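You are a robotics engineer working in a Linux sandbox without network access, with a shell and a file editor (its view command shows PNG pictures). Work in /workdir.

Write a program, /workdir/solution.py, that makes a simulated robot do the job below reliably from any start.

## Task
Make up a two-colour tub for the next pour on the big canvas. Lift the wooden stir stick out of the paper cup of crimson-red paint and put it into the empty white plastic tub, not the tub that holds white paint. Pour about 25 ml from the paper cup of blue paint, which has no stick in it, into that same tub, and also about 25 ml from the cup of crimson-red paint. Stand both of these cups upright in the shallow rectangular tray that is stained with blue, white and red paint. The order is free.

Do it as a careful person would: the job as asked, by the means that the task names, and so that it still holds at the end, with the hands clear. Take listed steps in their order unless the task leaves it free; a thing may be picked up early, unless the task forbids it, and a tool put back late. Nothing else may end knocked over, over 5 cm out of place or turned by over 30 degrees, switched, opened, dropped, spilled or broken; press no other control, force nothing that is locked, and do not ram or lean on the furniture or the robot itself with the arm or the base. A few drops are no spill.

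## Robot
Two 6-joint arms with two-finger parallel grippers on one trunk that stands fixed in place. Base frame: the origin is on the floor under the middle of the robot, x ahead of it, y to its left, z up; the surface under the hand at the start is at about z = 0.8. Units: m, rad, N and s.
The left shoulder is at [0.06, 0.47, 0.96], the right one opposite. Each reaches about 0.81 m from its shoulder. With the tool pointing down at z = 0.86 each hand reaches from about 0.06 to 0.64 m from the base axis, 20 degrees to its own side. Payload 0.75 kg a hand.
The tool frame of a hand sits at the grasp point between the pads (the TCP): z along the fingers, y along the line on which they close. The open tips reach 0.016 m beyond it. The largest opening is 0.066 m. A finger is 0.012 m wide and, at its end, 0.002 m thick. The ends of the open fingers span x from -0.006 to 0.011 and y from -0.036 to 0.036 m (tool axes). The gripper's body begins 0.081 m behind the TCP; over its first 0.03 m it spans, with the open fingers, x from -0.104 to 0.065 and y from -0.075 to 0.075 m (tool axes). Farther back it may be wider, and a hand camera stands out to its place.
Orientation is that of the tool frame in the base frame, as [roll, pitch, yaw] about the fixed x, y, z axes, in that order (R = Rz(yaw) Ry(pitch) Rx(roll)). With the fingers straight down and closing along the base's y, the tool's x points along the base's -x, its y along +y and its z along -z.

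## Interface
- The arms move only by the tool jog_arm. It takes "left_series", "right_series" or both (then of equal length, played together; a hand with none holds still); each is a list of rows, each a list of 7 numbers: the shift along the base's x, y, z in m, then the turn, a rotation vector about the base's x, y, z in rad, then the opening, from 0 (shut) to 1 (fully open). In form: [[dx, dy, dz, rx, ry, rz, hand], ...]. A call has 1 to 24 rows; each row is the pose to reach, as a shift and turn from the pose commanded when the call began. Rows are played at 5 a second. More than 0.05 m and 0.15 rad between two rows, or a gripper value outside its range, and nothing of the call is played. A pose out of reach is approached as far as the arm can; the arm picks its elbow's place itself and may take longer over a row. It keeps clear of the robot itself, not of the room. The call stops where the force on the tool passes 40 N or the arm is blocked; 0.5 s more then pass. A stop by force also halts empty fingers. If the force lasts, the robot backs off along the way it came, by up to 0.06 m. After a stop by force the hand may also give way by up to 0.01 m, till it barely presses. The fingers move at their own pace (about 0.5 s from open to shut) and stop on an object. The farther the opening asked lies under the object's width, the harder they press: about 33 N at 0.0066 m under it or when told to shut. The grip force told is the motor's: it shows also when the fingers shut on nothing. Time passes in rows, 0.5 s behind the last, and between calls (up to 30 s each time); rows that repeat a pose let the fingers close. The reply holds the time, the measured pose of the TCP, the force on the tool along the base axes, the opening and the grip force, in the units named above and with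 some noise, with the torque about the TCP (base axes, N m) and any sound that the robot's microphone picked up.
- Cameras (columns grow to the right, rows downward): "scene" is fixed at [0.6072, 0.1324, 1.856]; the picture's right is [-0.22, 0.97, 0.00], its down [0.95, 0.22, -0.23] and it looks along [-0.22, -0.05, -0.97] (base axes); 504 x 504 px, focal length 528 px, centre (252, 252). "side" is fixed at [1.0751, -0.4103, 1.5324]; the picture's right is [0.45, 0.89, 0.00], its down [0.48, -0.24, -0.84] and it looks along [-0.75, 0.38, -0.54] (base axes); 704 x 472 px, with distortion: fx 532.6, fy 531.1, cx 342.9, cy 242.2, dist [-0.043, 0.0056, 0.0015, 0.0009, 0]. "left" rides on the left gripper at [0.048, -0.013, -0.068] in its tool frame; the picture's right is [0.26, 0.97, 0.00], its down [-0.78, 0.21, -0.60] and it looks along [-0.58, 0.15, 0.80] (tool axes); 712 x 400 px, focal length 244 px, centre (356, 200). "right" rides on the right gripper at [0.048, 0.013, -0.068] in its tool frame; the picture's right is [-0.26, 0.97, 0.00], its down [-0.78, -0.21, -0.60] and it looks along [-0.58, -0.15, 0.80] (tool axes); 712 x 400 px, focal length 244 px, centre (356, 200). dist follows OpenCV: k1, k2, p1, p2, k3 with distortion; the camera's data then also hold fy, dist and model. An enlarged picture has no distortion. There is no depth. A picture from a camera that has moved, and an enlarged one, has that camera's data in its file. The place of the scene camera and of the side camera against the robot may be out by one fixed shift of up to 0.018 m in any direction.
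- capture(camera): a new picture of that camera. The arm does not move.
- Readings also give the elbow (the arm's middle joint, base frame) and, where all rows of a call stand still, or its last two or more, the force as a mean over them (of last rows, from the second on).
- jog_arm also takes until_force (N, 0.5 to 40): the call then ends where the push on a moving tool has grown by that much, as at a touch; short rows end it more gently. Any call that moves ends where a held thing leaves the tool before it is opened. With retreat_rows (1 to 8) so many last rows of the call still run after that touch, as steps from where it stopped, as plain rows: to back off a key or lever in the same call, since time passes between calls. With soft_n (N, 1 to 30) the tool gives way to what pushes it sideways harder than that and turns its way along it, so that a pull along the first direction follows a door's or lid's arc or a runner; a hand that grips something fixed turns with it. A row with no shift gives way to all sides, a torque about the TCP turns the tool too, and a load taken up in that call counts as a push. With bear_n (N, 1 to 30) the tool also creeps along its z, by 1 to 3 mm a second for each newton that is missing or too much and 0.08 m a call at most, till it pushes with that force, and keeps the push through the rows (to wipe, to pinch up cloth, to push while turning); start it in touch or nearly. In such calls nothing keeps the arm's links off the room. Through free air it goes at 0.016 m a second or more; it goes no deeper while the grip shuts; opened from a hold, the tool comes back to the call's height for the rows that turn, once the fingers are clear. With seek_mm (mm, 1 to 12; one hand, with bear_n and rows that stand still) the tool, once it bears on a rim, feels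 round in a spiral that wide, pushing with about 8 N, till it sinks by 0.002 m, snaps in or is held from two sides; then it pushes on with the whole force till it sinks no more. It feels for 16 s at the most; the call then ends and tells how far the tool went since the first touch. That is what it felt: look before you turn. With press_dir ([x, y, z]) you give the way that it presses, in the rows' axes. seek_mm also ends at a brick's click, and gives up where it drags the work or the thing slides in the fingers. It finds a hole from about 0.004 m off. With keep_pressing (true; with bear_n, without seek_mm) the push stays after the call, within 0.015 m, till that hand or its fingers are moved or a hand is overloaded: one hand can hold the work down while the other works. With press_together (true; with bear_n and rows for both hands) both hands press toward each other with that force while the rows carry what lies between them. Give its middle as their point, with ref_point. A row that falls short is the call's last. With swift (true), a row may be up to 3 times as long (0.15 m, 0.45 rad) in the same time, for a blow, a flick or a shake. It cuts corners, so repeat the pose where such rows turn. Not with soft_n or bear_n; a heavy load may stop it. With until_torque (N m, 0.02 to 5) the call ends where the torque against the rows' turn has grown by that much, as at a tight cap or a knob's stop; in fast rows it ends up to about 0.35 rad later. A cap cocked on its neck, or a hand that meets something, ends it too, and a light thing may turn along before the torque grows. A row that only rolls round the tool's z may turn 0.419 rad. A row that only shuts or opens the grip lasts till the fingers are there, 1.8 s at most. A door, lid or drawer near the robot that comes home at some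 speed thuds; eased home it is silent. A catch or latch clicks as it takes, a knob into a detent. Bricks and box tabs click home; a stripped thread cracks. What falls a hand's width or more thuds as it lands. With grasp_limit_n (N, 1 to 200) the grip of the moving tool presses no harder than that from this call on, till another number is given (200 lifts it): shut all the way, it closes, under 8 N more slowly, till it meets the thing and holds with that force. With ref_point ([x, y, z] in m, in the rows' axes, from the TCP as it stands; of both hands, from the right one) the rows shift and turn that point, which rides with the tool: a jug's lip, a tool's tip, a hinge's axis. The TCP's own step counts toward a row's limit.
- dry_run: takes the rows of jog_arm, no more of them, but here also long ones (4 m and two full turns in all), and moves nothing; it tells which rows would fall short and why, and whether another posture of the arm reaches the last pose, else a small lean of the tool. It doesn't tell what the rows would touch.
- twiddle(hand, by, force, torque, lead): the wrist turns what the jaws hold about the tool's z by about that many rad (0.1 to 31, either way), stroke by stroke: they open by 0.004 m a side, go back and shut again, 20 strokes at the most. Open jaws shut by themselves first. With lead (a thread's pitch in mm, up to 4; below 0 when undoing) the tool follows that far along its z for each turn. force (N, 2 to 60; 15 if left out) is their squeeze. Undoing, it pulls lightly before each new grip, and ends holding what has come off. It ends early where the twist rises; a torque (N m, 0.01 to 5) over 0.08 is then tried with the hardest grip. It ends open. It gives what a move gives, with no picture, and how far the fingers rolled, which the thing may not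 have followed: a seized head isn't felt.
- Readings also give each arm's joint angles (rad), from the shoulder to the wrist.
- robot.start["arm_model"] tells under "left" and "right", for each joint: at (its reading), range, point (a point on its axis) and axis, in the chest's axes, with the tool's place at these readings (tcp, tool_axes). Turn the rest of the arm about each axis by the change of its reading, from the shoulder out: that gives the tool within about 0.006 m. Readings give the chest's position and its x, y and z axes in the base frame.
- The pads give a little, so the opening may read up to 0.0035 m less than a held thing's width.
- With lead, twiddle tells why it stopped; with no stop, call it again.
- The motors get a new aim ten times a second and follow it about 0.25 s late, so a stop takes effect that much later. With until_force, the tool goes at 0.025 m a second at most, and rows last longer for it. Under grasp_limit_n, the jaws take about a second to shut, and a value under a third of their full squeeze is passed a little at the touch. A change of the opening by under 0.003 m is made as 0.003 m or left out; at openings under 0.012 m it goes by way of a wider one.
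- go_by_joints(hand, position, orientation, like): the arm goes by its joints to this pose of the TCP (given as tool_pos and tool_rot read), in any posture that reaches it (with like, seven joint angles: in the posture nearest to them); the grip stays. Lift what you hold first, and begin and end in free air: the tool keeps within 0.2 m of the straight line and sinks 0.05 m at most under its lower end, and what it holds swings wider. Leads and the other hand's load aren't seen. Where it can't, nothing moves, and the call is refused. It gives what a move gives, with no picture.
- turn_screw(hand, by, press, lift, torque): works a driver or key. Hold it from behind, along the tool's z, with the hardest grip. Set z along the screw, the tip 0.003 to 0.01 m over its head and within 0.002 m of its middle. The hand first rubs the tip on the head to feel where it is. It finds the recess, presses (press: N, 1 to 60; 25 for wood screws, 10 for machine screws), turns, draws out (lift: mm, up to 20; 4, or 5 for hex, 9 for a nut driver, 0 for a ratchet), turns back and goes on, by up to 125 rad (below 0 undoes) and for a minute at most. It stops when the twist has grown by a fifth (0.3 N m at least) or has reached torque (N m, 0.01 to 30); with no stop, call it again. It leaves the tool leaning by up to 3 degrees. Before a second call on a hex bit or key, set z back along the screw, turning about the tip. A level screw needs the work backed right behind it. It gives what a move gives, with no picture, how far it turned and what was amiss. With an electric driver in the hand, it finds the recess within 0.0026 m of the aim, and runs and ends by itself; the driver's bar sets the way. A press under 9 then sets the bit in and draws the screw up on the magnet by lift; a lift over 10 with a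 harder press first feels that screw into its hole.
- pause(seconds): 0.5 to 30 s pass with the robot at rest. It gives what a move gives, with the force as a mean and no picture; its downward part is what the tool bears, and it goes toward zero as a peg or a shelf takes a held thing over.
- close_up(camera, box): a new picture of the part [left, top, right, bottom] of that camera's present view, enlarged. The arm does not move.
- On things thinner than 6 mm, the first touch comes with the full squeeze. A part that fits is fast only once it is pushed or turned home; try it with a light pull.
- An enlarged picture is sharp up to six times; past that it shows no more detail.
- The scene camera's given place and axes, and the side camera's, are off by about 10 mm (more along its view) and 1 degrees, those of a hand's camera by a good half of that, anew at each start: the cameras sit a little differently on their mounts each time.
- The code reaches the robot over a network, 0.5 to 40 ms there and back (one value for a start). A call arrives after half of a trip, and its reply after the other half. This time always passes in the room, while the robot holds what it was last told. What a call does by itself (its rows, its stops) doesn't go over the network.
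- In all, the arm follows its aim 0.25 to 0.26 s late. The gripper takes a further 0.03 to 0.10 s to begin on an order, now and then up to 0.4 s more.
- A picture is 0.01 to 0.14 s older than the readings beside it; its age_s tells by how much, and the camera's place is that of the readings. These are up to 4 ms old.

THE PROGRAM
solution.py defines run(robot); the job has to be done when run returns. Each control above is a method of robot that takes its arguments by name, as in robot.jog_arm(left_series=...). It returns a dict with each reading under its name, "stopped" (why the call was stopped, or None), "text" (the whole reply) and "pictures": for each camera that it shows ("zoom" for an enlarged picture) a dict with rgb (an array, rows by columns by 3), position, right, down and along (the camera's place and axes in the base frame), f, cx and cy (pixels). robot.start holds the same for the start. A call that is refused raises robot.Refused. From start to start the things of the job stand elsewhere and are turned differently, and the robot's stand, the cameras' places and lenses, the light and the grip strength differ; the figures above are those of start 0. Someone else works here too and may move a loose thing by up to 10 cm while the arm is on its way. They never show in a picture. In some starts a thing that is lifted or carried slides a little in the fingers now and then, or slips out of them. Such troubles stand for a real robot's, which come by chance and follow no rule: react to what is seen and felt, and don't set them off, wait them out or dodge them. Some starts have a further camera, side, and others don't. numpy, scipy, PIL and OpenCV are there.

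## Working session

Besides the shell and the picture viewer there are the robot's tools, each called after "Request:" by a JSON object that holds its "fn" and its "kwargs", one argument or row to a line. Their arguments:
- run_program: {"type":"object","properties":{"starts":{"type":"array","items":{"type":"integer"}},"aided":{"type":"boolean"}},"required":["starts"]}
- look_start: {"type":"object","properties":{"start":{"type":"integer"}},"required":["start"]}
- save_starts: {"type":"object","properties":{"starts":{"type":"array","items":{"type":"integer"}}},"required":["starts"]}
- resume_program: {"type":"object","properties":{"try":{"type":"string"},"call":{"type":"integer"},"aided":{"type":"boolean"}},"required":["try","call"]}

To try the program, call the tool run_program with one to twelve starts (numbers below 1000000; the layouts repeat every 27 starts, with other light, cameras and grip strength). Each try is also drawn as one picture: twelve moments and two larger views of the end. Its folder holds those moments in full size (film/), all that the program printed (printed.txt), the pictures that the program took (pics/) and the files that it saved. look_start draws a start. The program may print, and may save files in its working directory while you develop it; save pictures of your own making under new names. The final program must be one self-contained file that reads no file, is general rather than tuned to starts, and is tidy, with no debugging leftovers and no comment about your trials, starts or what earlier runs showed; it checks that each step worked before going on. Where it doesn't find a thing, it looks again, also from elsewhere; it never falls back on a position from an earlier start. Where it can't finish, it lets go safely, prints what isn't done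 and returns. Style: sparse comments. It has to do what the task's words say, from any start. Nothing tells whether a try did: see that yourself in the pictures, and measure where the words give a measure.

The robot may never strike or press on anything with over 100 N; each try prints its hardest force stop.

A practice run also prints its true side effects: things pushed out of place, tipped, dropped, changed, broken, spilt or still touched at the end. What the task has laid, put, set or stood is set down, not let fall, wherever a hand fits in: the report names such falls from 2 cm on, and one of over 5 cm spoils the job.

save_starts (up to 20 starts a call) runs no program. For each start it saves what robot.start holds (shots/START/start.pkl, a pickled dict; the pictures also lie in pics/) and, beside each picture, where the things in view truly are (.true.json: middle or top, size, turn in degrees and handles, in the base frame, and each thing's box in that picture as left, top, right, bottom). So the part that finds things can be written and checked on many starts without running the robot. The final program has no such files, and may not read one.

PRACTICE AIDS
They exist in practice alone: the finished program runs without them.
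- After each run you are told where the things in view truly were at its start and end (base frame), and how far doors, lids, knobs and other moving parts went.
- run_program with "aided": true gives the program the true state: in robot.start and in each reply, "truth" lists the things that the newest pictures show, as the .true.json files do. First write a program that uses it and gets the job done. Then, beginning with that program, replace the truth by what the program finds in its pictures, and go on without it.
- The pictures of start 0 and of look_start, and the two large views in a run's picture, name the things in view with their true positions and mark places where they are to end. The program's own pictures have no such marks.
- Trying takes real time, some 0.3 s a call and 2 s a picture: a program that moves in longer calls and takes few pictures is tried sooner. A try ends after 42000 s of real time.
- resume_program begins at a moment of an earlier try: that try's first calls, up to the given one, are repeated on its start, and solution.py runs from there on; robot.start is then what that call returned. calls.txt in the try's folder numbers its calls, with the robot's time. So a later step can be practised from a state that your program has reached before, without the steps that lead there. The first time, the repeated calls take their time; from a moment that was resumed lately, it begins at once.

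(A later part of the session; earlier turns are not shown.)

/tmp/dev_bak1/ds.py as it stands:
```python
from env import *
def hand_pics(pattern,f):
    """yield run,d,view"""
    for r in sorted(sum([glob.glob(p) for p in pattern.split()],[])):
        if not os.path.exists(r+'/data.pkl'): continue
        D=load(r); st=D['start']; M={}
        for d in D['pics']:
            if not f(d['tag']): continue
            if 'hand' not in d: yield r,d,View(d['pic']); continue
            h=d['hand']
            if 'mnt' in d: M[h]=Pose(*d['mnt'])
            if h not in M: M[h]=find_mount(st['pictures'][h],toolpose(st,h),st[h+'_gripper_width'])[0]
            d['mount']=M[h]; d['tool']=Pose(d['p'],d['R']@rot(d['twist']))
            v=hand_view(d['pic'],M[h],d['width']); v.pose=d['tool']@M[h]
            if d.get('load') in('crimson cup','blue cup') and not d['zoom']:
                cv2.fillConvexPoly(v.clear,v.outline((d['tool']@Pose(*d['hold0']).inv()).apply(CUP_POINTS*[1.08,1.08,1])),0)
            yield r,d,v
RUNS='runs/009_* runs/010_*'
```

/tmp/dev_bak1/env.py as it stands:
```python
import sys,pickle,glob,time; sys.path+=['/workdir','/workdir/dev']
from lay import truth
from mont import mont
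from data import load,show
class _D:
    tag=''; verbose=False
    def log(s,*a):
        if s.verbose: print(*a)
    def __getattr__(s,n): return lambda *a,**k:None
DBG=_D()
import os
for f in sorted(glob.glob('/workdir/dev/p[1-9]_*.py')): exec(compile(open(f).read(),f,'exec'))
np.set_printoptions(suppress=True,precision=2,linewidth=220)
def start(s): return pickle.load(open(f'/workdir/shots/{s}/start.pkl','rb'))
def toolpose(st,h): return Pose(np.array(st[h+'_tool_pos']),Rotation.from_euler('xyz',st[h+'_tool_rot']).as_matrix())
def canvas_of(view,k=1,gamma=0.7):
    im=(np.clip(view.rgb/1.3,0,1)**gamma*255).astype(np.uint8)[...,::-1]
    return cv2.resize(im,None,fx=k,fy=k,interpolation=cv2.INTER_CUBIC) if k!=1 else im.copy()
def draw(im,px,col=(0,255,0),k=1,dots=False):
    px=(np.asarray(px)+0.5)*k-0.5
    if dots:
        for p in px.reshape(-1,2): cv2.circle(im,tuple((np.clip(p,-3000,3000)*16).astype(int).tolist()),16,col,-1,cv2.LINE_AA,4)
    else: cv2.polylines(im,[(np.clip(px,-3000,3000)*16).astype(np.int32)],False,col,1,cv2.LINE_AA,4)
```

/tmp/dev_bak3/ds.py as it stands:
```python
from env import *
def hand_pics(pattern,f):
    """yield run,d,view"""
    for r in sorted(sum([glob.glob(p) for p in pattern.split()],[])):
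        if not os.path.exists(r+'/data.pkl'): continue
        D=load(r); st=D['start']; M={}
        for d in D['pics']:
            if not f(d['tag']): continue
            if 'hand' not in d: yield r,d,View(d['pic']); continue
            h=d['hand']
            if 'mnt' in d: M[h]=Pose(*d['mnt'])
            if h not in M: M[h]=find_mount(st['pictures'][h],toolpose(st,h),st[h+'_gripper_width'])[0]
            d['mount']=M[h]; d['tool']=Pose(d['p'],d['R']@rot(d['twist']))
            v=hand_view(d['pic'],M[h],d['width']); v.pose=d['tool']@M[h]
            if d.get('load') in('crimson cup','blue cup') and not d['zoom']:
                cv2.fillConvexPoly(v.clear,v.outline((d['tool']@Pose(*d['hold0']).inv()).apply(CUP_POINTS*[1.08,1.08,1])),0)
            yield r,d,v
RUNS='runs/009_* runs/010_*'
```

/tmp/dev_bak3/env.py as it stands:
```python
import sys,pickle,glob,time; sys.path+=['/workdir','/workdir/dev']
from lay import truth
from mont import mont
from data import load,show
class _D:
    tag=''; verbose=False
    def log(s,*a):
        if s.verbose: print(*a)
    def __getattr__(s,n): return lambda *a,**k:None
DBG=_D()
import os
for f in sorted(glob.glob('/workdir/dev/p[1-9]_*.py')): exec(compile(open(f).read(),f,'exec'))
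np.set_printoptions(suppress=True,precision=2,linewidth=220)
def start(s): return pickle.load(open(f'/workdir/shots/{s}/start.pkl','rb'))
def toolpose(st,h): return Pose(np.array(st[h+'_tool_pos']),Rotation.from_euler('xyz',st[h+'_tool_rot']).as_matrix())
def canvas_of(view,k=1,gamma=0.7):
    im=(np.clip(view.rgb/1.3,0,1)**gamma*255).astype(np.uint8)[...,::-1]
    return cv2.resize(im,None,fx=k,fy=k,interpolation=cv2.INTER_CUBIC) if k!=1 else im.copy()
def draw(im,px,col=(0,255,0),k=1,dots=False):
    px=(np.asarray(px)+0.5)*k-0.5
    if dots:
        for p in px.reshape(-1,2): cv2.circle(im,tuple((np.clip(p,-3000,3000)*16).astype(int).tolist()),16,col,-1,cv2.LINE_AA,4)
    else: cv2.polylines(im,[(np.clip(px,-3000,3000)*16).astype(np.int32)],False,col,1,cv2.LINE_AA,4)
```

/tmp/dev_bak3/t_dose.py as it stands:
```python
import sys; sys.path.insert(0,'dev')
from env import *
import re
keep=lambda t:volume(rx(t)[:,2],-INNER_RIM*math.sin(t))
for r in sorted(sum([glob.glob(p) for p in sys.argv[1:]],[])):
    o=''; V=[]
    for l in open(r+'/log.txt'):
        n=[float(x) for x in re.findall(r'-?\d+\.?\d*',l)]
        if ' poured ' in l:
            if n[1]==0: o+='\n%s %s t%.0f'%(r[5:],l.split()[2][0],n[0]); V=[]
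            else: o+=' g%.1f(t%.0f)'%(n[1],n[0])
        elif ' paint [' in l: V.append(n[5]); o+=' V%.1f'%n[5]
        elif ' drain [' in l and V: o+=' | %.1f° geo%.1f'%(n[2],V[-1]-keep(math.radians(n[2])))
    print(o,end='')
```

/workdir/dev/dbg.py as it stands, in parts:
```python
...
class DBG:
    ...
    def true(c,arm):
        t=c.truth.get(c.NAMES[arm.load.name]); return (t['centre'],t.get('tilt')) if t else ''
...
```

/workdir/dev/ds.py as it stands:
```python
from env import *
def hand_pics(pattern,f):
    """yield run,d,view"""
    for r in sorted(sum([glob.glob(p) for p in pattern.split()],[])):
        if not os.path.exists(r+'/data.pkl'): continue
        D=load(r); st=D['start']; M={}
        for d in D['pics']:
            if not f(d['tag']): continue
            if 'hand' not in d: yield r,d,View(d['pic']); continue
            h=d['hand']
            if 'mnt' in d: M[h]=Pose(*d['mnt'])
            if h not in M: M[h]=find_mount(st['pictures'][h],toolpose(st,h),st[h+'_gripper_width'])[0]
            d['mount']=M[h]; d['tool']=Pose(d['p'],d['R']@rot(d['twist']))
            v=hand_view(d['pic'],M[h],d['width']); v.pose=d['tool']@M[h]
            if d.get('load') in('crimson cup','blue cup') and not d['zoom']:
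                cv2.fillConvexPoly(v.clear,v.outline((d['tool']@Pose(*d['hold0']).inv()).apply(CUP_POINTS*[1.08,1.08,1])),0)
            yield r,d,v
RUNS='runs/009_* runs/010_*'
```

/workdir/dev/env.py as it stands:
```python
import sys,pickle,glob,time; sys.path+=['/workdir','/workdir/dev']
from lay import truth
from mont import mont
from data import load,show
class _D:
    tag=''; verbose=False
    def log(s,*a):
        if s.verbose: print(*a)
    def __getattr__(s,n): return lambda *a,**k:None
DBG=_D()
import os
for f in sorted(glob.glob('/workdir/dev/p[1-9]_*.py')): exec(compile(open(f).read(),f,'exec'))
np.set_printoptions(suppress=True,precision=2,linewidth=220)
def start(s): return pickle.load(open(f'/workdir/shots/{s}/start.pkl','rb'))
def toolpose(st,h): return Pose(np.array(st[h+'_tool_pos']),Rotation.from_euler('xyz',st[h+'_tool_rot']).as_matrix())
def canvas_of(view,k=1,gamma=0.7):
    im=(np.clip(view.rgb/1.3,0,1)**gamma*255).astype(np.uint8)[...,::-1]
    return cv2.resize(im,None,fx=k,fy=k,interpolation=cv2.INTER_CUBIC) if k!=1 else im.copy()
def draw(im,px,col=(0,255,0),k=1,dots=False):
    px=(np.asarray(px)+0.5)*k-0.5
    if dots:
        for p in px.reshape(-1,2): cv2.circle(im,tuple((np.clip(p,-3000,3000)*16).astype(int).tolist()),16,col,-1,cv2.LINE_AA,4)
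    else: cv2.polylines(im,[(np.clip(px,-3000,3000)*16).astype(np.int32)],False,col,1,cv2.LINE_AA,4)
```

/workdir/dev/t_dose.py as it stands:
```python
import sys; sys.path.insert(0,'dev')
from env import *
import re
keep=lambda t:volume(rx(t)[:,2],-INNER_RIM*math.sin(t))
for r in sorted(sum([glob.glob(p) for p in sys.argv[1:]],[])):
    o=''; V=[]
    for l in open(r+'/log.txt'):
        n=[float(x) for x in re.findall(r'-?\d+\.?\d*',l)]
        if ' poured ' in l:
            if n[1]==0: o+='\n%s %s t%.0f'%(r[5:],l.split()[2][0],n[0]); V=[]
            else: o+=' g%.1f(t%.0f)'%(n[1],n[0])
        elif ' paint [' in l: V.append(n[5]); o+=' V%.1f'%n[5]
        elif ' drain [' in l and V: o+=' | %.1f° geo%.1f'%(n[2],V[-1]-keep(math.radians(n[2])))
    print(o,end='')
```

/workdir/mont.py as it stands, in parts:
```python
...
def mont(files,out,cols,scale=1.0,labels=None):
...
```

Request:
{"fn": "run_program", "kwargs": {
  "starts": [241,242,221,240,235,218,238,223,236,227,230,232],
  "aided": true
}}

```text
start 241: the program ran to its end; ended at 513 s after 213 calls; force stops 0; side effects: used tub tipped; spilled 23 ml or g; used tub was pushed out of place; used tub is still touched; something was spilt; picture: runs/034_start241/film.png
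truly, at the start (base frame, m): magenta stir stick middle [0.675, 0.238, 0.867], turned 148.0 degrees; used mixing tub middle [0.369, 0.076, 0.854], turned 4.0 degrees; blue paint cup middle [0.465, -0.067, 0.839], turned -4.0 degrees; drip tray middle [0.52, 0.15, 0.811], turned 90.0 degrees; magenta paint cup middle [0.693, 0.227, 0.839], turned 90.0 degrees; white stir stick middle [0.427, -0.441, 0.861], turned 109.0 degrees; white paint tub middle [0.43, -0.45, 0.854], turned 90.0 degrees; airbrush trigger middle [0.512, 0.315, 0.811], slid to -0.0 (shut 0.0, open 0.003); airbrush middle [0.522, 0.342, 0.808], turned 179.0 degrees
truly, at the end (base frame, m): magenta stir stick middle [0.383, 0.102, 0.801], turned 172.0 degrees; used mixing tub middle [0.278, 0.098, 1.019], turned -131.0 degrees; blue paint cup middle [0.528, 0.103, 0.843], turned -88.0 degrees; drip tray middle [0.521, 0.149, 0.811], turned 90.0 degrees; magenta paint cup middle [0.693, 0.227, 0.839], turned 90.0 degrees; white stir stick middle [0.427, -0.441, 0.861], turned 109.0 degrees; airbrush trigger middle [0.512, 0.315, 0.811], slid to -0.0 (shut 0.0, open 0.003); white paint tub middle [0.43, -0.45, 0.854], turned 90.0 degrees; airbrush middle [0.522, 0.342, 0.808], turned 179.0 degrees; blue stir stick middle [0.379, -0.149, 0.801], turned 85.0 degrees; upturned paper cup middle [0.654, 0.122, 0.839], turned -50.0 degrees; white paint bottle cap middle [0.368, -0.87, 0.951], turned 130.0 degrees; white paint bottle middle [0.368, -0.87, 0.878], turned 130.0 degrees
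truly, parts that move: airbrush trigger slides from 0 (shut) to 3 (open) mm: -0 at the start, -0 to -0 on the way, -0 at the end
the left arm was stopped: stopped in row 14 (left hand): the held thing left the tool; the commanded pose is now the measured one
blue cup: 20.1 ml poured
tub tilt 121 115

start 242: the program ran to its end; ended at 424 s after 164 calls; force stops 0; side effects: used tub tipped; spilled 20 ml or g; used tub was pushed out of place; used tub is still touched; something was spilt; picture: runs/034_start242/film.png
truly, at the start (base frame, m): magenta stir stick middle [0.675, 0.238, 0.867], turned 148.0 degrees; used mixing tub middle [0.357, 0.042, 0.854], turned -86.0 degrees; blue paint cup middle [0.539, -0.113, 0.839], turned -7.0 degrees; drip tray middle [0.516, 0.109, 0.811], turned 82.0 degrees; magenta paint cup middle [0.693, 0.227, 0.839], turned 90.0 degrees; blue stir stick middle [0.39, -0.15, 0.801], turned 90.0 degrees
truly, at the end (base frame, m): magenta stir stick middle [0.384, 0.117, 0.801], turned -164.0 degrees; used mixing tub middle [0.275, 0.082, 1.015], turned -67.0 degrees; blue paint cup middle [0.515, 0.071, 0.843], turned 14.0 degrees; drip tray middle [0.516, 0.109, 0.811], turned 82.0 degrees; magenta paint cup middle [0.695, 0.226, 0.839], turned 90.0 degrees; blue stir stick middle [0.39, -0.15, 0.801], turned 90.0 degrees; airbrush trigger middle [0.512, 0.315, 0.811], slid to -0.0 (shut 0.0, open 0.003); white paint tub middle [0.43, -0.45, 0.854], turned 90.0 degrees; airbrush middle [0.522, 0.342, 0.808], turned 179.0 degrees; upturned paper cup middle [0.654, 0.122, 0.839], turned -50.0 degrees; white paint bottle cap middle [0.368, -0.87, 0.951], turned 130.0 degrees
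truly, parts that move: airbrush trigger slides from 0 (shut) to 3 (open) mm: -0 at the start, -0 to -0 on the way, -0 at the end
blue cup: 19.2 ml poured
tub tilt 122 120

start 221: the program ran to its end; ended at 431 s after 161 calls; force stops 0; side effects: used tub tipped; spilled 25 ml or g; used tub was pushed out of place; used tub is still touched; something was spilt; picture: runs/034_start221/film.png
truly, at the start (base frame, m): magenta stir stick middle [0.675, 0.188, 0.867], turned 148.0 degrees; used mixing tub middle [0.349, 0.062, 0.854], turned 168.0 degrees; blue paint cup middle [0.536, -0.097, 0.839], turned -114.0 degrees; drip tray middle [0.52, 0.1, 0.811], turned 90.0 degrees; magenta paint cup middle [0.693, 0.177, 0.839], turned 90.0 degrees; blue stir stick middle [0.39, -0.2, 0.801], turned 90.0 degrees; airbrush trigger middle [0.512, 0.265, 0.811], slid to -0.0 (shut 0.0, open 0.003); airbrush middle [0.522, 0.292, 0.808], turned 179.0 degrees
truly, at the end (base frame, m): magenta stir stick middle [0.383, 0.109, 0.801], turned 127.0 degrees; used mixing tub middle [0.298, 0.105, 1.015], turned 72.0 degrees; blue paint cup middle [0.52, 0.06, 0.843], turned -65.0 degrees; drip tray middle [0.52, 0.1, 0.811], turned 90.0 degrees; magenta paint cup middle [0.693, 0.177, 0.839], turned 90.0 degrees; airbrush trigger middle [0.512, 0.265, 0.811], slid to -0.0 (shut 0.0, open 0.003); airbrush middle [0.522, 0.292, 0.808], turned 179.0 degrees; white paint tub middle [0.43, -0.5, 0.854], turned 90.0 degrees; upturned paper cup middle [0.654, 0.072, 0.839], turned -50.0 degrees; blue stir stick middle [0.39, -0.2, 0.801], turned 90.0 degrees; white paint bottle cap middle [0.368, -0.92, 0.951], turned 130.0 degrees
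truly, parts that move: airbrush trigger slides from 0 (shut) to 3 (open) mm: -0 at the start, -0 to -0 on the way, -0 at the end
blue cup: 21.3 ml poured
tub tilt 121 116

start 240: the program ran to its end; ended at 457 s after 186 calls; force stops 0; side effects: used tub tipped; spilled 22 ml or g; used tub was pushed out of place; used tub is still touched; something was spilt; picture: runs/034_start240/film.png
truly, at the start (base frame, m): magenta stir stick middle [0.675, 0.188, 0.867], turned 148.0 degrees; used mixing tub middle [0.371, 0.069, 0.854], turned -113.0 degrees; blue paint cup middle [0.503, -0.052, 0.839], turned -169.0 degrees; drip tray middle [0.521, 0.111, 0.811], turned 93.0 degrees; magenta paint cup middle [0.693, 0.177, 0.839], turned 90.0 degrees; blue stir stick middle [0.39, -0.2, 0.801], turned 90.0 degrees; airbrush trigger middle [0.512, 0.265, 0.811], slid to -0.0 (shut 0.0, open 0.003); airbrush middle [0.522, 0.292, 0.808], turned 179.0 degrees
truly, at the end (base frame, m): magenta stir stick middle [0.33, 0.102, 0.801], turned 25.0 degrees; used mixing tub middle [0.287, 0.091, 1.013], turned -44.0 degrees; blue paint cup middle [0.524, 0.069, 0.843], turned 141.0 degrees; drip tray middle [0.521, 0.111, 0.811], turned 93.0 degrees; magenta paint cup middle [0.694, 0.177, 0.839], turned 90.0 degrees; airbrush trigger middle [0.512, 0.265, 0.811], slid to -0.0 (shut 0.0, open 0.003); airbrush middle [0.522, 0.292, 0.808], turned 179.0 degrees; white stir stick middle [0.427, -0.491, 0.861], turned 109.0 degrees; white paint tub middle [0.43, -0.5, 0.854], turned 90.0 degrees; upturned paper cup middle [0.654, 0.072, 0.839], turned -50.0 degrees; blue stir stick middle [0.39, -0.2, 0.801], turned 90.0 degrees; white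 paint bottle cap middle [0.368, -0.92, 0.951], turned 130.0 degrees
truly, parts that move: airbrush trigger slides from 0 (shut) to 3 (open) mm: -0 at the start, -0 to -0 on the way, -0 at the end
the left arm was stopped: stopped in row 9 (left hand): the held thing left the tool; the commanded pose is now the measured one
blue cup: 22.7 ml poured
tub tilt 121 116

start 235: the program ran to its end; ended at 423 s after 158 calls; force stops 0; side effects: used tub tipped; spilled 12 ml or g; used tub was pushed out of place; used tub is still touched; something was spilt; picture: runs/034_start235/film.png
truly, at the start (base frame, m): magenta stir stick middle [0.675, 0.238, 0.867], turned 148.0 degrees; used mixing tub middle [0.361, 0.096, 0.854], turned 28.0 degrees; blue paint cup middle [0.527, -0.111, 0.839], turned 149.0 degrees; drip tray middle [0.52, 0.15, 0.811], turned 90.0 degrees; magenta paint cup middle [0.693, 0.227, 0.839], turned 90.0 degrees; blue stir stick middle [0.39, -0.15, 0.801], turned 90.0 degrees
truly, at the end (base frame, m): magenta stir stick middle [0.411, 0.06, 0.807], turned 141.0 degrees; used mixing tub middle [0.293, 0.09, 1.016], turned 174.0 degrees; blue paint cup middle [0.532, 0.111, 0.843], turned -176.0 degrees; drip tray middle [0.52, 0.15, 0.811], turned 90.0 degrees; magenta paint cup middle [0.693, 0.227, 0.839], turned 90.0 degrees; airbrush middle [0.522, 0.342, 0.808], turned 179.0 degrees; white stir stick middle [0.427, -0.441, 0.861], turned 109.0 degrees; blue stir stick middle [0.39, -0.15, 0.801], turned 90.0 degrees; upturned paper cup middle [0.654, 0.122, 0.839], turned -50.0 degrees; white paint tub middle [0.43, -0.45, 0.854], turned 90.0 degrees; white paint bottle cap middle [0.368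, -0.87, 0.951], turned 130.0 degrees
truly, parts that move: airbrush trigger slides from 0 (shut) to 3 (open) mm: -0 at the start, -0 to -0 on the way, -0 at the end
blue cup: 5.4 ml poured
tub tilt 122 118

start 218: the program ran to its end; ended at 442 s after 178 calls; force stops 0; side effects: used tub tipped; spilled 26 ml or g; used tub was pushed out of place; used tub is still touched; something was spilt; picture: runs/034_start218/film.png
truly, at the start (base frame, m): magenta stir stick middle [0.675, 0.238, 0.867], turned 148.0 degrees; used mixing tub middle [0.377, 0.092, 0.854], turned 80.0 degrees; blue paint cup middle [0.484, -0.109, 0.839], turned -4.0 degrees; drip tray middle [0.52, 0.15, 0.811], turned 90.0 degrees; magenta paint cup middle [0.693, 0.227, 0.839], turned 90.0 degrees; blue stir stick middle [0.39, -0.15, 0.801], turned 90.0 degrees; airbrush trigger middle [0.512, 0.315, 0.811], slid to -0.0 (shut 0.0, open 0.003); airbrush middle [0.522, 0.342, 0.808], turned 179.0 degrees
truly, at the end (base frame, m): magenta stir stick middle [0.3, 0.024, 0.801], turned 43.0 degrees; used mixing tub middle [0.3, 0.064, 1.017], turned 123.0 degrees; blue paint cup middle [0.522, 0.11, 0.843], turned -37.0 degrees; drip tray middle [0.52, 0.15, 0.811], turned 90.0 degrees; magenta paint cup middle [0.694, 0.227, 0.839], turned 90.0 degrees; blue stir stick middle [0.39, -0.15, 0.801], turned 90.0 degrees; white stir stick middle [0.427, -0.441, 0.861], turned 109.0 degrees; white paint tub middle [0.43, -0.45, 0.854], turned 90.0 degrees; airbrush middle [0.522, 0.342, 0.808], turned 179.0 degrees; white paint bottle cap middle [0.368, -0.87, 0.951], turned 130.0 degrees
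truly, parts that move: airbrush trigger slides from 0 (shut) to 3 (open) mm: -0 at the start, -0 to -0 on the way, -0 at the end
the blue cup does not sit well in the fingers
blue cup: 23.9 ml poured
tub tilt 121 117

start 238: the program ran to its end; ended at 309 s after 110 calls; force stops 0; side effects: used tub tipped; magenta stick on the floor; spilled 23 ml or g; used tub was pushed out of place; used tub is still touched; something was spilt; picture: runs/034_start238/film.png
truly, at the start (base frame, m): magenta stir stick middle [0.675, 0.288, 0.867], turned 148.0 degrees; used mixing tub middle [0.346, 0.106, 0.854], turned 3.0 degrees; blue paint cup middle [0.54, 0.042, 0.839], turned -21.0 degrees; drip tray middle [0.52, 0.2, 0.811], turned 90.0 degrees; magenta paint cup middle [0.693, 0.277, 0.839], turned 90.0 degrees; white stir stick middle [0.427, -0.391, 0.861], turned 109.0 degrees; white paint tub middle [0.43, -0.4, 0.854], turned 90.0 degrees; airbrush trigger middle [0.512, 0.365, 0.811], slid to -0.0 (shut 0.0, open 0.003); airbrush middle [0.522, 0.392, 0.808], turned 179.0 degrees; white paint bottle cap middle [0.368, -0.82, 0.951], turned 130.0 degrees
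truly, at the end (base frame, m): 
truly, parts that move: airbrush trigger slides from 0 (shut) to 3 (open) mm: -0 at the start, -0 to -0 on the way, -0 at the end
crimson cup: 18.9 ml poured
tub tilt 121 114

start 223: the program ran to its end; ended at 315 s after 117 calls; force stops 0; side effects: used tub tipped; spilled 24 ml or g; used tub was pushed out of place; used tub is still touched; something was spilt; picture: runs/034_start223/film.png
truly, at the start (base frame, m): magenta stir stick middle [0.675, 0.238, 0.867], turned 148.0 degrees; used mixing tub middle [0.341, 0.171, 0.854], turned 162.0 degrees; blue paint cup middle [0.377, -0.016, 0.839], turned -176.0 degrees; drip tray middle [0.52, 0.15, 0.811], turned 90.0 degrees; magenta paint cup middle [0.693, 0.227, 0.839], turned 90.0 degrees; white stir stick middle [0.427, -0.441, 0.861], turned 109.0 degrees; white paint tub middle [0.43, -0.45, 0.854], turned 90.0 degrees; airbrush middle [0.522, 0.342, 0.808], turned 179.0 degrees; airbrush trigger middle [0.512, 0.315, 0.811], slid to -0.0 (shut 0.0, open 0.003)
truly, at the end (base frame, m): magenta stir stick middle [0.323, 0.199, 0.801], turned -26.0 degrees; used mixing tub middle [0.295, 0.158, 1.014], turned 83.0 degrees; blue paint cup middle [0.377, -0.016, 0.839], turned -176.0 degrees; drip tray middle [0.52, 0.15, 0.811], turned 90.0 degrees; magenta paint cup middle [0.519, 0.105, 0.843], turned 25.0 degrees; airbrush trigger middle [0.512, 0.315, 0.811], slid to -0.0 (shut 0.0, open 0.003); airbrush middle [0.522, 0.342, 0.808], turned 179.0 degrees; white stir stick middle [0.427, -0.441, 0.861], turned 109.0 degrees; white paint tub middle [0.43, -0.45, 0.854], turned 90.0 degrees; upturned paper cup middle [0.654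, 0.122, 0.839], turned -50.0 degrees; white paint bottle cap middle [0.368, -0.87, 0.951], turned 130.0 degrees; blue stir stick middle [0.39, -0.15, 0.801], turned 90.0 degrees; white paint bottle middle [0.368, -0.87, 0.878], turned 130.0 degrees
truly, parts that move: airbrush trigger slides from 0 (shut) to 3 (open) mm: -0 at the start, -0 to -0 on the way, -0 at the end
crimson cup: 21.5 ml poured
tub tilt 121 115

start 236: the program ran to its end; ended at 326 s after 118 calls; force stops 0; side effects: used tub tipped; spilled 14 ml or g; used tub was pushed out of place; used tub is still touched; something was spilt; picture: runs/034_start236/film.png
truly, at the start (base frame, m): magenta stir stick middle [0.675, 0.288, 0.867], turned 148.0 degrees; used mixing tub middle [0.341, 0.32, 0.854], turned -177.0 degrees; blue paint cup middle [0.548, -0.039, 0.839], turned 7.0 degrees; drip tray middle [0.504, 0.185, 0.811], turned -98.0 degrees; magenta paint cup middle [0.693, 0.277, 0.839], turned 90.0 degrees; white stir stick middle [0.427, -0.391, 0.861], turned 109.0 degrees; white paint tub middle [0.43, -0.4, 0.854], turned 90.0 degrees; airbrush trigger middle [0.512, 0.365, 0.811], slid to -0.0 (shut 0.0, open 0.003); airbrush middle [0.522, 0.392, 0.808], turned 179.0 degrees; white paint bottle cap middle [0.368, -0.82, 0.951], turned 130.0 degrees; upturned paper cup middle [0.654, 0.172, 0.839], turned -50.0 degrees
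truly, at the end (base frame, m): magenta stir stick middle [0.307, 0.303, 0.801], turned 48.0 degrees; used mixing tub middle [0.311, 0.298, 1.015], turned 117.0 degrees; blue paint cup middle [0.548, -0.039, 0.839], turned 7.0 degrees; drip tray middle [0.504, 0.185, 0.811], turned -98.0 degrees; magenta paint cup middle [0.502, 0.139, 0.843], turned 78.0 degrees; airbrush trigger middle [0.512, 0.365, 0.811], slid to -0.0 (shut 0.0, open 0.003); airbrush middle [0.522, 0.392, 0.808], turned 179.0 degrees; white paint bottle cap middle [0.368, -0.82, 0.951], turned 130.0 degrees; white stir stick middle [0.427, -0.391, 0.861], turned 109.0 degrees; white paint tub middle [0.43, -0.4, 0.854], turned 90.0 degrees; white paint bottle middle [0.368, -0.82, 0.878], turned 130.0 degrees; upturned paper cup middle [0.654, 0.172, 0.839], turned -50.0 degrees; turquoise paint bottle cap middle [0.38, -0.902, 0.951], turned 116.0 degrees
truly, parts that move: airbrush trigger slides from 0 (shut) to 3 (open) mm: -0 at the start, -0 to -0 on the way, -0 at the end
crimson cup: 8.7 ml poured
tub tilt 121 117

start 227: the program ran to its end; ended at 309 s after 112 calls; force stops 0; side effects: used tub tipped; magenta stick on the floor; spilled 12 ml or g; used tub was pushed out of place; used tub is still touched; something was spilt; picture: runs/034_start227/film.png
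truly, at the start (base frame, m): magenta stir stick middle [0.675, 0.288, 0.867], turned 148.0 degrees; used mixing tub middle [0.347, 0.26, 0.854], turned 2.0 degrees; blue paint cup middle [0.452, -0.037, 0.839], turned 114.0 degrees; drip tray middle [0.516, 0.183, 0.811], turned 83.0 degrees; magenta paint cup middle [0.693, 0.277, 0.839], turned 90.0 degrees; white stir stick middle [0.427, -0.391, 0.861], turned 109.0 degrees; white paint tub middle [0.43, -0.4, 0.854], turned 90.0 degrees; airbrush middle [0.522, 0.392, 0.808], turned 179.0 degrees; airbrush trigger middle [0.512, 0.365, 0.811], slid to -0.0 (shut 0.0, open 0.003); white paint bottle cap middle [0.368, -0.82, 0.951], turned 130.0 degrees
truly, at the end (base frame, m): magenta stir stick middle [0.133, 0.294, 0.001], turned 11.0 degrees; used mixing tub middle [0.313, 0.217, 1.017], turned -81.0 degrees; blue paint cup middle [0.452, -0.037, 0.839], turned 114.0 degrees; drip tray middle [0.516, 0.183, 0.811], turned 83.0 degrees; magenta paint cup middle [0.52, 0.141, 0.843], turned 62.0 degrees; airbrush trigger middle [0.512, 0.365, 0.811], slid to -0.0 (shut 0.0, open 0.003); airbrush middle [0.522, 0.392, 0.808], turned 179.0 degrees; white paint bottle cap middle [0.368, -0.82, 0.951], turned 130.0 degrees; white stir stick middle [0.427, -0.391, 0.861], turned 109.0 degrees; white paint tub middle [0.43, -0.4, 0.854], turned 90.0 degrees; white paint bottle middle [0.368, -0.82, 0.878], turned 130.0 degrees; turquoise paint bottle cap middle [0.38, -0.902, 0.951], turned 116.0 degrees; blue stir stick middle [0.39, -0.1, 0.801], turned 90.0 degrees
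truly, parts that move: airbrush trigger slides from 0 (shut) to 3 (open) mm: -0 at the start, -0 to -0 on the way, -0 at the end
crimson cup: 6.9 ml poured
tub tilt 121 116

start 230: the program ran to its end; ended at 319 s after 120 calls; force stops 0; side effects: used tub tipped; magenta stick on the floor; spilled 21 ml or g; used tub was pushed out of place; used tub is still touched; something was spilt; picture: runs/034_start230/film.png
truly, at the start (base frame, m): magenta stir stick middle [0.675, 0.288, 0.867], turned 148.0 degrees; used mixing tub middle [0.339, 0.324, 0.854], turned -74.0 degrees; blue paint cup middle [0.492, -0.034, 0.839], turned 100.0 degrees; drip tray middle [0.472, 0.146, 0.811], turned -179.0 degrees; magenta paint cup middle [0.693, 0.277, 0.839], turned 90.0 degrees; white stir stick middle [0.427, -0.391, 0.861], turned 109.0 degrees; airbrush middle [0.522, 0.392, 0.808], turned 179.0 degrees; white paint tub middle [0.43, -0.4, 0.854], turned 90.0 degrees; airbrush trigger middle [0.512, 0.365, 0.811], slid to -0.0 (shut 0.0, open 0.003); white paint bottle cap middle [0.368, -0.82, 0.951], turned 130.0 degrees
truly, at the end (base frame, m): magenta stir stick middle [0.419, 0.573, 0.001], turned 78.0 degrees; used mixing tub middle [0.323, 0.297, 1.018], turned -25.0 degrees; blue paint cup middle [0.492, -0.034, 0.839], turned 100.0 degrees; drip tray middle [0.472, 0.146, 0.811], turned -179.0 degrees; magenta paint cup middle [0.52, 0.148, 0.843], turned 74.0 degrees; airbrush trigger middle [0.512, 0.365, 0.811], slid to -0.0 (shut 0.0, open 0.003); airbrush middle [0.522, 0.392, 0.808], turned 179.0 degrees; white paint bottle cap middle [0.368, -0.82, 0.951], turned 130.0 degrees; white stir stick middle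 [0.427, -0.391, 0.861], turned 109.0 degrees; white paint tub middle [0.43, -0.4, 0.854], turned 90.0 degrees; upturned paper cup middle [0.654, 0.172, 0.839], turned -50.0 degrees; white paint bottle middle [0.368, -0.82, 0.878], turned 130.0 degrees; turquoise paint bottle cap middle [0.38, -0.902, 0.951], turned 116.0 degrees
truly, parts that move: airbrush trigger slides from 0 (shut) to 3 (open) mm: -0 at the start, -0 to -0 on the way, -0 at the end
crimson cup: 17.0 ml poured
tub tilt 122 115

start 232: the program ran to its end; ended at 306 s after 112 calls; force stops 0; side effects: used tub tipped; magenta stick on the floor; spilled 21 ml or g; used tub was pushed out of place; used tub is still touched; something was spilt; picture: runs/034_start232/film.png
truly, at the start (base frame, m): magenta stir stick middle [0.675, 0.288, 0.867], turned 148.0 degrees; used mixing tub middle [0.375, 0.256, 0.854], turned 102.0 degrees; blue paint cup middle [0.498, 0.052, 0.839], turned -99.0 degrees; drip tray middle [0.52, 0.2, 0.811], turned 90.0 degrees; magenta paint cup middle [0.693, 0.277, 0.839], turned 90.0 degrees; white stir stick middle [0.427, -0.391, 0.861], turned 109.0 degrees; white paint tub middle [0.43, -0.4, 0.854], turned 90.0 degrees; airbrush trigger middle [0.512, 0.365, 0.811], slid to -0.0 (shut 0.0, open 0.003); airbrush middle [0.522, 0.392, 0.808], turned 179.0 degrees; white paint bottle cap middle [0.368, -0.82, 0.951], turned 130.0 degrees
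truly, at the end (base frame, m): magenta stir stick middle [0.233, 0.312, 0.001], turned 139.0 degrees; used mixing tub middle [0.285, 0.22, 1.014], turned 137.0 degrees; blue paint cup middle [0.498, 0.052, 0.839], turned -99.0 degrees; drip tray middle [0.52, 0.2, 0.811], turned 90.0 degrees; magenta paint cup middle [0.525, 0.156, 0.843], turned 5.0 degrees; airbrush trigger middle [0.512, 0.365, 0.811], slid to -0.0 (shut 0.0, open 0.003); airbrush middle [0.522, 0.392, 0.808], turned 179.0 degrees; white paint bottle cap middle [0.368, -0.82, 0.951], turned 130.0 degrees; white stir stick middle [0.427, -0.391, 0.861], turned 109.0 degrees; white paint tub middle [0.43, -0.4, 0.854], turned 90.0 degrees; white paint bottle middle [0.368, -0.82, 0.878], turned 130.0 degrees; turquoise paint bottle cap middle [0.38, -0.902, 0.951], turned 116.0 degrees; blue stir stick middle [0.39, -0.1, 0.801], turned 90.0 degrees
truly, parts that move: airbrush trigger slides from 0 (shut) to 3 (open) mm: -0 at the start, -0 to -0 on the way, -0 at the end
crimson cup: 20.3 ml poured
tub tilt 121 113
```

```bash
cd /workdir; python dev/t_dose.py 'runs/034_*'; echo; grep -H -E "TROUBLE|MOVED" runs/034_*/log.txt | cut -c6-190
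```

```text
034_start218 b t268 V57.7 V51.1 | 68.0° geo26.6 g23.9(t328)
034_start221 b t256 V55.6 V55.4 | 66.2° geo26.2 g21.3(t316)
034_start223 c t139 V78.1 V77.4 | 59.5° geo28.3 g21.5(t198)
034_start227 c t141 V77.0 V73.8 | 60.0° geo26.4 g6.9(t198)
034_start230 c t149 V76.7 V75.5 | 59.5° geo26.5 g17.0(t206)
034_start232 c t136 V81.1 V75.6 | 60.5° geo29.7 g20.3(t193)
034_start235 b t220 V78.2 V71.2 | 60.9° geo26.4 g5.4(t308)
034_start236 c t137 V90.6 V87.9 | 56.6° geo29.2 g8.7(t210)
034_start238 c t139 V68.4 V71.4 | 61.2° geo27.8 g18.9(t197)
034_start240 b t280 V50.9 V49.8 | 68.5° geo26.7 g22.7(t339)
034_start241 b t342 V67.8 V70.2 | 61.2° geo26.4 g20.1(t400)
034_start242 b t253 V58.2 V48.6 | 68.9° geo26.3 g19.2(t312)
034_start218/log.txt: 198.0 TROUBLE the blue cup does not sit well in the fingers
034_start218/log.txt: 379.1 MOVED magenta stir stick [0.373, 0.096, 0.864] 135.0 -> [0.372, 0.095, 0.965] 135.0 46 near
034_start218/log.txt: 380.6 MOVED magenta stir stick [0.372, 0.095, 0.965] 135.0 -> [0.315, 0.079, 1.011] 130.0 47 near
034_start218/log.txt: 383.9 MOVED magenta stir stick [0.315, 0.079, 1.011] 130.0 -> [0.322, 0.086, 0.996] 51.0 39 near
034_start218/log.txt: 387.0 MOVED magenta stir stick [0.322, 0.086, 0.996] 51.0 -> [0.317, 0.071, 0.953] 20.0 6 near
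034_start218/log.txt: 391.4 MOVED magenta stir stick [0.317, 0.071, 0.953] 20.0 -> [0.3, 0.024, 0.801] 43.0 0 near
034_start221/log.txt: 367.1 MOVED magenta stir stick [0.346, 0.066, 0.864] 125.0 -> [0.348, 0.066, 0.965] 125.0 48 near
034_start221/log.txt: 368.6 MOVED magenta stir stick [0.348, 0.066, 0.965] 125.0 -> [0.316, 0.122, 1.014] 128.0 48 near
034_start221/log.txt: 372.0 MOVED magenta stir stick [0.316, 0.122, 1.014] 128.0 -> [0.299, 0.125, 1.006] 86.0 71 near
034_start221/log.txt: 375.1 MOVED magenta stir stick [0.299, 0.125, 1.006] 86.0 -> [0.321, 0.109, 0.951] 20.0 171 near
034_start221/log.txt: 379.5 MOVED magenta stir stick [0.321, 0.109, 0.951] 20.0 -> [0.383, 0.109, 0.801] 127.0 0 near
034_start223/log.txt: 251.8 MOVED magenta stir stick [0.338, 0.178, 0.865] 136.0 -> [0.337, 0.175, 0.966] 135.0 47 near
034_start223/log.txt: 253.1 MOVED magenta stir stick [0.337, 0.175, 0.966] 135.0 -> [0.311, 0.177, 1.015] 127.0 46 near
034_start223/log.txt: 256.4 MOVED magenta stir stick [0.311, 0.177, 1.015] 127.0 -> [0.308, 0.178, 1.004] 66.0 62 near
034_start223/log.txt: 259.7 MOVED magenta stir stick [0.308, 0.178, 1.004] 66.0 -> [0.319, 0.156, 0.954] 10.0 42 near
034_start223/log.txt: 264.0 MOVED magenta stir stick [0.319, 0.156, 0.954] 10.0 -> [0.323, 0.199, 0.801] -26.0 0 near
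034_start227/log.txt: 246.4 MOVED magenta stir stick [0.343, 0.269, 0.863] 151.0 -> [0.345, 0.266, 0.966] 151.0 47 near
034_start227/log.txt: 247.6 MOVED magenta stir stick [0.345, 0.266, 0.966] 151.0 -> [0.317, 0.249, 1.01] 141.0 47 near
034_start227/log.txt: 250.9 MOVED magenta stir stick [0.317, 0.249, 1.01] 141.0 -> [0.334, 0.247, 0.993] 50.0 41 near
034_start227/log.txt: 254.0 MOVED magenta stir stick [0.334, 0.247, 0.993] 50.0 -> [0.324, 0.225, 0.948] 19.0 21 near
034_start227/log.txt: 258.4 MOVED magenta stir stick [0.324, 0.225, 0.948] 19.0 -> [0.133, 0.294, 0.001] 11.0 0 near
034_start230/log.txt: 251.8 MOVED used mixing tub [0.339, 0.324, 0.854] -74.0 -> [0.345, 0.325, 0.86] -77.0 7 near
034_start230/log.txt: 255.7 MOVED magenta stir stick [0.335, 0.326, 0.867] 164.0 -> [0.337, 0.321, 0.966] 161.0 42 near
034_start230/log.txt: 257.0 MOVED magenta stir stick [0.337, 0.321, 0.966] 161.0 -> [0.328, 0.321, 1.011] 156.0 42 near
034_start230/log.txt: 260.3 MOVED magenta stir stick [0.328, 0.321, 1.011] 156.0 -> [0.347, 0.328, 0.994] 69.0 37 near
034_start230/log.txt: 263.4 MOVED magenta stir stick [0.347, 0.328, 0.994] 69.0 -> [0.34, 0.316, 0.949] 42.0 10 near
034_start230/log.txt: 267.9 MOVED magenta stir stick [0.34, 0.316, 0.949] 42.0 -> [0.419, 0.573, 0.001] 78.0 0 near
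034_start232/log.txt: 242.8 MOVED magenta stir stick [0.372, 0.262, 0.867] 150.0 -> [0.372, 0.259, 0.966] 149.0 46 near
034_start232/log.txt: 244.5 MOVED magenta stir stick [0.372, 0.259, 0.966] 149.0 -> [0.296, 0.24, 1.016] 141.0 46 near
034_start232/log.txt: 247.8 MOVED magenta stir stick [0.296, 0.24, 1.016] 141.0 -> [0.29, 0.244, 1.004] 85.0 53 near
034_start232/log.txt: 250.9 MOVED magenta stir stick [0.29, 0.244, 1.004] 85.0 -> [0.302, 0.232, 0.953] 40.0 8 near
034_start232/log.txt: 255.3 MOVED magenta stir stick [0.302, 0.232, 0.953] 40.0 -> [0.233, 0.312, 0.001] 139.0 180 near
034_start235/log.txt: 360.0 MOVED magenta stir stick [0.356, 0.1, 0.865] 130.0 -> [0.357, 0.1, 0.963] 130.0 47 near
034_start235/log.txt: 361.2 MOVED magenta stir stick [0.357, 0.1, 0.963] 130.0 -> [0.314, 0.109, 1.011] 128.0 47 near
034_start235/log.txt: 364.6 MOVED magenta stir stick [0.314, 0.109, 1.011] 128.0 -> [0.316, 0.114, 0.99] 54.0 47 near
034_start235/log.txt: 367.7 MOVED magenta stir stick [0.316, 0.114, 0.99] 54.0 -> [0.309, 0.099, 0.943] 21.0 7 near
034_start235/log.txt: 372.0 MOVED magenta stir stick [0.309, 0.099, 0.943] 21.0 -> [0.411, 0.06, 0.807] 141.0 90 near
034_start236/log.txt: 262.6 MOVED magenta stir stick [0.337, 0.326, 0.866] 157.0 -> [0.333, 0.317, 0.962] 138.0 46 near
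034_start236/log.txt: 263.8 MOVED magenta stir stick [0.333, 0.317, 0.962] 138.0 -> [0.314, 0.328, 1.011] 134.0 46 near
034_start236/log.txt: 267.1 MOVED magenta stir stick [0.314, 0.328, 1.011] 134.0 -> [0.333, 0.333, 0.992] 65.0 37 near
034_start236/log.txt: 270.2 MOVED magenta stir stick [0.333, 0.333, 0.992] 65.0 -> [0.325, 0.316, 0.946] 33.0 15 near
034_start236/log.txt: 274.6 MOVED magenta stir stick [0.325, 0.316, 0.946] 33.0 -> [0.307, 0.303, 0.801] 48.0 0 near
034_start238/log.txt: 246.1 MOVED magenta stir stick [0.341, 0.11, 0.866] 135.0 -> [0.34, 0.109, 0.964] 134.0 46 near
034_start238/log.txt: 247.3 MOVED magenta stir stick [0.34, 0.109, 0.964] 134.0 -> [0.318, 0.116, 1.014] 133.0 46 near
034_start238/log.txt: 250.6 MOVED magenta stir stick [0.318, 0.116, 1.014] 133.0 -> [0.324, 0.119, 0.996] 57.0 47 near
034_start238/log.txt: 253.7 MOVED magenta stir stick [0.324, 0.119, 0.996] 57.0 -> [0.325, 0.097, 0.948] 15.0 19 near
034_start238/log.txt: 258.1 MOVED magenta stir stick [0.325, 0.097, 0.948] 15.0 -> [0.016, 0.354, 0.001] 115.0 179 near
034_start240/log.txt: 218.6 TROUBLE the left arm was stopped: stopped in row 9 (left hand): the held thing left the tool; the commanded pose is now the measured one
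034_start240/log.txt: 393.5 MOVED magenta stir stick [0.371, 0.073, 0.865] 123.0 -> [0.372, 0.071, 0.961] 124.0 48 near
034_start240/log.txt: 395.2 MOVED magenta stir stick [0.372, 0.071, 0.961] 124.0 -> [0.31, 0.114, 1.016] 122.0 47 near
034_start240/log.txt: 398.5 MOVED magenta stir stick [0.31, 0.114, 1.016] 122.0 -> [0.316, 0.109, 0.987] 50.0 36 near
034_start240/log.txt: 401.6 MOVED magenta stir stick [0.316, 0.109, 0.987] 50.0 -> [0.304, 0.095, 0.941] 18.0 17 near
034_start240/log.txt: 406.0 MOVED magenta stir stick [0.304, 0.095, 0.941] 18.0 -> [0.33, 0.102, 0.801] 25.0 0 near
034_start241/log.txt: 196.5 TROUBLE the left arm was stopped: stopped in row 14 (left hand): the held thing left the tool; the commanded pose is now the measured one
034_start241/log.txt: 449.2 MOVED magenta stir stick [0.366, 0.082, 0.865] 132.0 -> [0.366, 0.078, 0.965] 131.0 46 near
034_start241/log.txt: 450.8 MOVED magenta stir stick [0.366, 0.078, 0.965] 131.0 -> [0.293, 0.115, 1.017] 129.0 46 near
034_start241/log.txt: 454.2 MOVED magenta stir stick [0.293, 0.115, 1.017] 129.0 -> [0.296, 0.117, 0.998] 56.0 44 near
034_start241/log.txt: 457.3 MOVED magenta stir stick [0.296, 0.117, 0.998] 56.0 -> [0.299, 0.096, 0.956] 17.0 16 near
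034_start241/log.txt: 461.6 MOVED magenta stir stick [0.299, 0.096, 0.956] 17.0 -> [0.383, 0.102, 0.801] 172.0 180 near
034_start242/log.txt: 360.3 MOVED magenta stir stick [0.352, 0.05, 0.863] 128.0 -> [0.354, 0.046, 0.964] 128.0 47 near
034_start242/log.txt: 361.7 MOVED magenta stir stick [0.354, 0.046, 0.964] 128.0 -> [0.297, 0.104, 1.007] 128.0 48 near
034_start242/log.txt: 365.1 MOVED magenta stir stick [0.297, 0.104, 1.007] 128.0 -> [0.304, 0.103, 0.986] 45.0 40 near
034_start242/log.txt: 368.2 MOVED magenta stir stick [0.304, 0.103, 0.986] 45.0 -> [0.292, 0.081, 0.943] 13.0 10 near
034_start242/log.txt: 372.6 MOVED magenta stir stick [0.292, 0.081, 0.943] 13.0 -> [0.384, 0.117, 0.801] -164.0 180 near
```

```bash
cd /workdir
cat > dev/a.py <<'E'
import sys; sys.path.insert(0,'dev')
from ds import *
ims=[]
for r,d,v in hand_pics('runs/034_*',lambda t:t=='dumped'):
    im=canvas_of(v); cv2.putText(im,r[-3:],(10,40),0,1.3,(0,255,0),2); ims.append(cv2.resize(im,(445,250)))
mont(ims,'m2.png',3,1)
E
python dev/a.py; cd dev; python t_level.py '../runs/034_* ../runs/028_start160 ../runs/028_start113' | cut -c1-170; cd ..; for r in runs/034_*; do echo $r $(grep -E " pool " $r/log.txt | sed 's/ pool / /' | awk '{$1=$1};1' | tr '\n' ';') $(grep " lip " $r/log.txt | awk '{print $3}' | tr '\n' ' ') $(grep " drain " $r/log.txt | sed 's/.*drain//;s/(\[.*\],//'); done
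```

```text
../runs/028_start113 blue cup: 23.7 ml poured|there is no room to set the blue cup down|crimson cup: 21.7 ml poured|Done.|
  t103 z-105.2 0.0ml  t139 z-105.1 0.6ml  t191 z-105.1 0.6ml  t241 z-105.2 0.0ml  t289 z-105.0 1.1ml  t527 z-99.4 33.5ml  t575 z-99.4 33.5ml  t753 z-96.5 50.5ml
../runs/028_start160 blue cup: 22.0 ml poured|crimson cup: 26.0 ml poured|Done.|
  t102 z-100.4 0.0ml  t136 z-100.3 0.6ml  t180 z-100.8 -2.4ml  t227 z-100.4 0.0ml  t415 z-95.0 33.4ml  t463 z-94.9 34.0ml  t653 z-90.5 61.8ml
../runs/034_start218 the blue cup does not sit well in the fingers|blue cup: 23.9 ml poured|tub tilt 121 117|
  t96 z-96.0 0.0ml  t168 z-96.3 -2.0ml  t213 z-95.9 0.7ml
../runs/034_start221 blue cup: 21.3 ml poured|tub tilt 121 116|
  t100 z-106.8 0.0ml  t170 z-107.0 -1.1ml  t216 z-107.2 -2.2ml
../runs/034_start223 crimson cup: 21.5 ml poured|tub tilt 121 115|
  t93 z-101.3 0.0ml
../runs/034_start227 crimson cup: 6.9 ml poured|tub tilt 121 116|
  t92 z-100.3 0.0ml
../runs/034_start230 crimson cup: 17.0 ml poured|tub tilt 122 115|
  t98 z-97.3 0.0ml
../runs/034_start232 crimson cup: 20.3 ml poured|tub tilt 121 113|
  t91 z-108.2 0.0ml
../runs/034_start235 blue cup: 5.4 ml poured|tub tilt 122 118|
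  t101 z-102.8 0.0ml  t171 z-102.9 -0.6ml
../runs/034_start236 crimson cup: 8.7 ml poured|tub tilt 121 117|
  t92 z-96.1 0.0ml
../runs/034_start238 crimson cup: 18.9 ml poured|tub tilt 121 114|
  t94 z-103.8 0.0ml
../runs/034_start240 the left arm was stopped: stopped in row 9 (left hand): the held thing left the tool; the commanded pose is now the measured one|blue cup: 22.7 ml po
  t109 z-105.6 0.0ml  t185 z-105.5 0.6ml  t229 z-105.5 0.6ml
../runs/034_start241 the left arm was stopped: stopped in row 14 (left hand): the held thing left the tool; the commanded pose is now the measured one|blue cup: 20.1 ml p
  t97 z-104.1 0.0ml  t166 z-104.0 0.6ml  t206 z-103.3 4.6ml  t251 z-103.9 1.2ml  t296 z-104.1 0.0ml
../runs/034_start242 blue cup: 19.2 ml poured|tub tilt 122 120|
  t100 z-106.1 0.0ml  t165 z-106.1 0.0ml  t211 z-106.2 -0.6ml
runs/034_start218 264.0 [ 0.964 0.854 -101.203] 0.62;323.4 [ 1.294 0.859 -96.99 ] 0.693; 0.0 [ 68.038 67.993 -90.081] 68)
runs/034_start221 251.8 [ -1.355 1.25 -102.102] 0.646;311.1 [ -1.424 0.977 -98.328] 0.701; 0.0 [ 66.443 66.201 -89.737] 67)
runs/034_start223 134.2 [ -0.719 1.448 -101.097] 0.609;193.3 [ -1.083 1.622 -97.297] 0.769; 0.0 [ 59.186 59.512 -89.77 ] 59)
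runs/034_start227 136.3 [ 0.763 1.096 -100.446] 0.567;193.6 [ 1.394 0.828 -99.222] 0.566; 0.248 [ 60.293 60.025 -89.742] 60)
runs/034_start230 144.6 [ 2.808 2.457 -100.6 ] 0.553;201.9 [ 2.791 2.301 -97.604] 0.611; 0.0 [ 59.749 59.516 -90.236] 59)
runs/034_start232 131.4 [ -0.728 1.188 -102.074] 0.603;188.9 [ -0.644 0.905 -98.471] 0.684; 0.0 [ 59.727 60.494 -89.904] 58)
runs/034_start235 215.7 [ 1.877 0.426 -101.084] 0.614;303.6 [ 2.152 0.087 -100.122] 0.6; 0.57 0.552 0.34 [ 61.085 60.856 -90.496] 58)
runs/034_start236 132.8 [ 1.083 1.784 -101.46 ] 0.544;206.2 [ 1.807 1.245 -99.922] 0.569; 0.554 0.349 [ 56.102 56.638 -89.805] 56)
runs/034_start238 134.1 [ 0.938 3.204 -102.295] 0.624;192.2 [ 0.343 3.595 -98.941] 0.73; 0.0 [ 61.023 61.225 -89.485] 63)
runs/034_start240 275.9 [ 0.257 0.703 -100.463] 0.639;334.8 [ -0.296 0.492 -96.466] 0.674; 0.0 [ 68.559 68.531 -89.915] 68)
runs/034_start241 337.9 [ 0.882 1.833 -101.821] 0.602;396.0 [ 1.132 1.619 -98.267] 0.675; 0.0 [ 61.406 61.165 -89.839] 62)
runs/034_start242 248.2 [ 1.693 0.645 -100.023] 0.655;307.2 [ 1.717 0.565 -96.658] 0.686; 0.01 [ 69.037 68.889 -90.402] 66)
```

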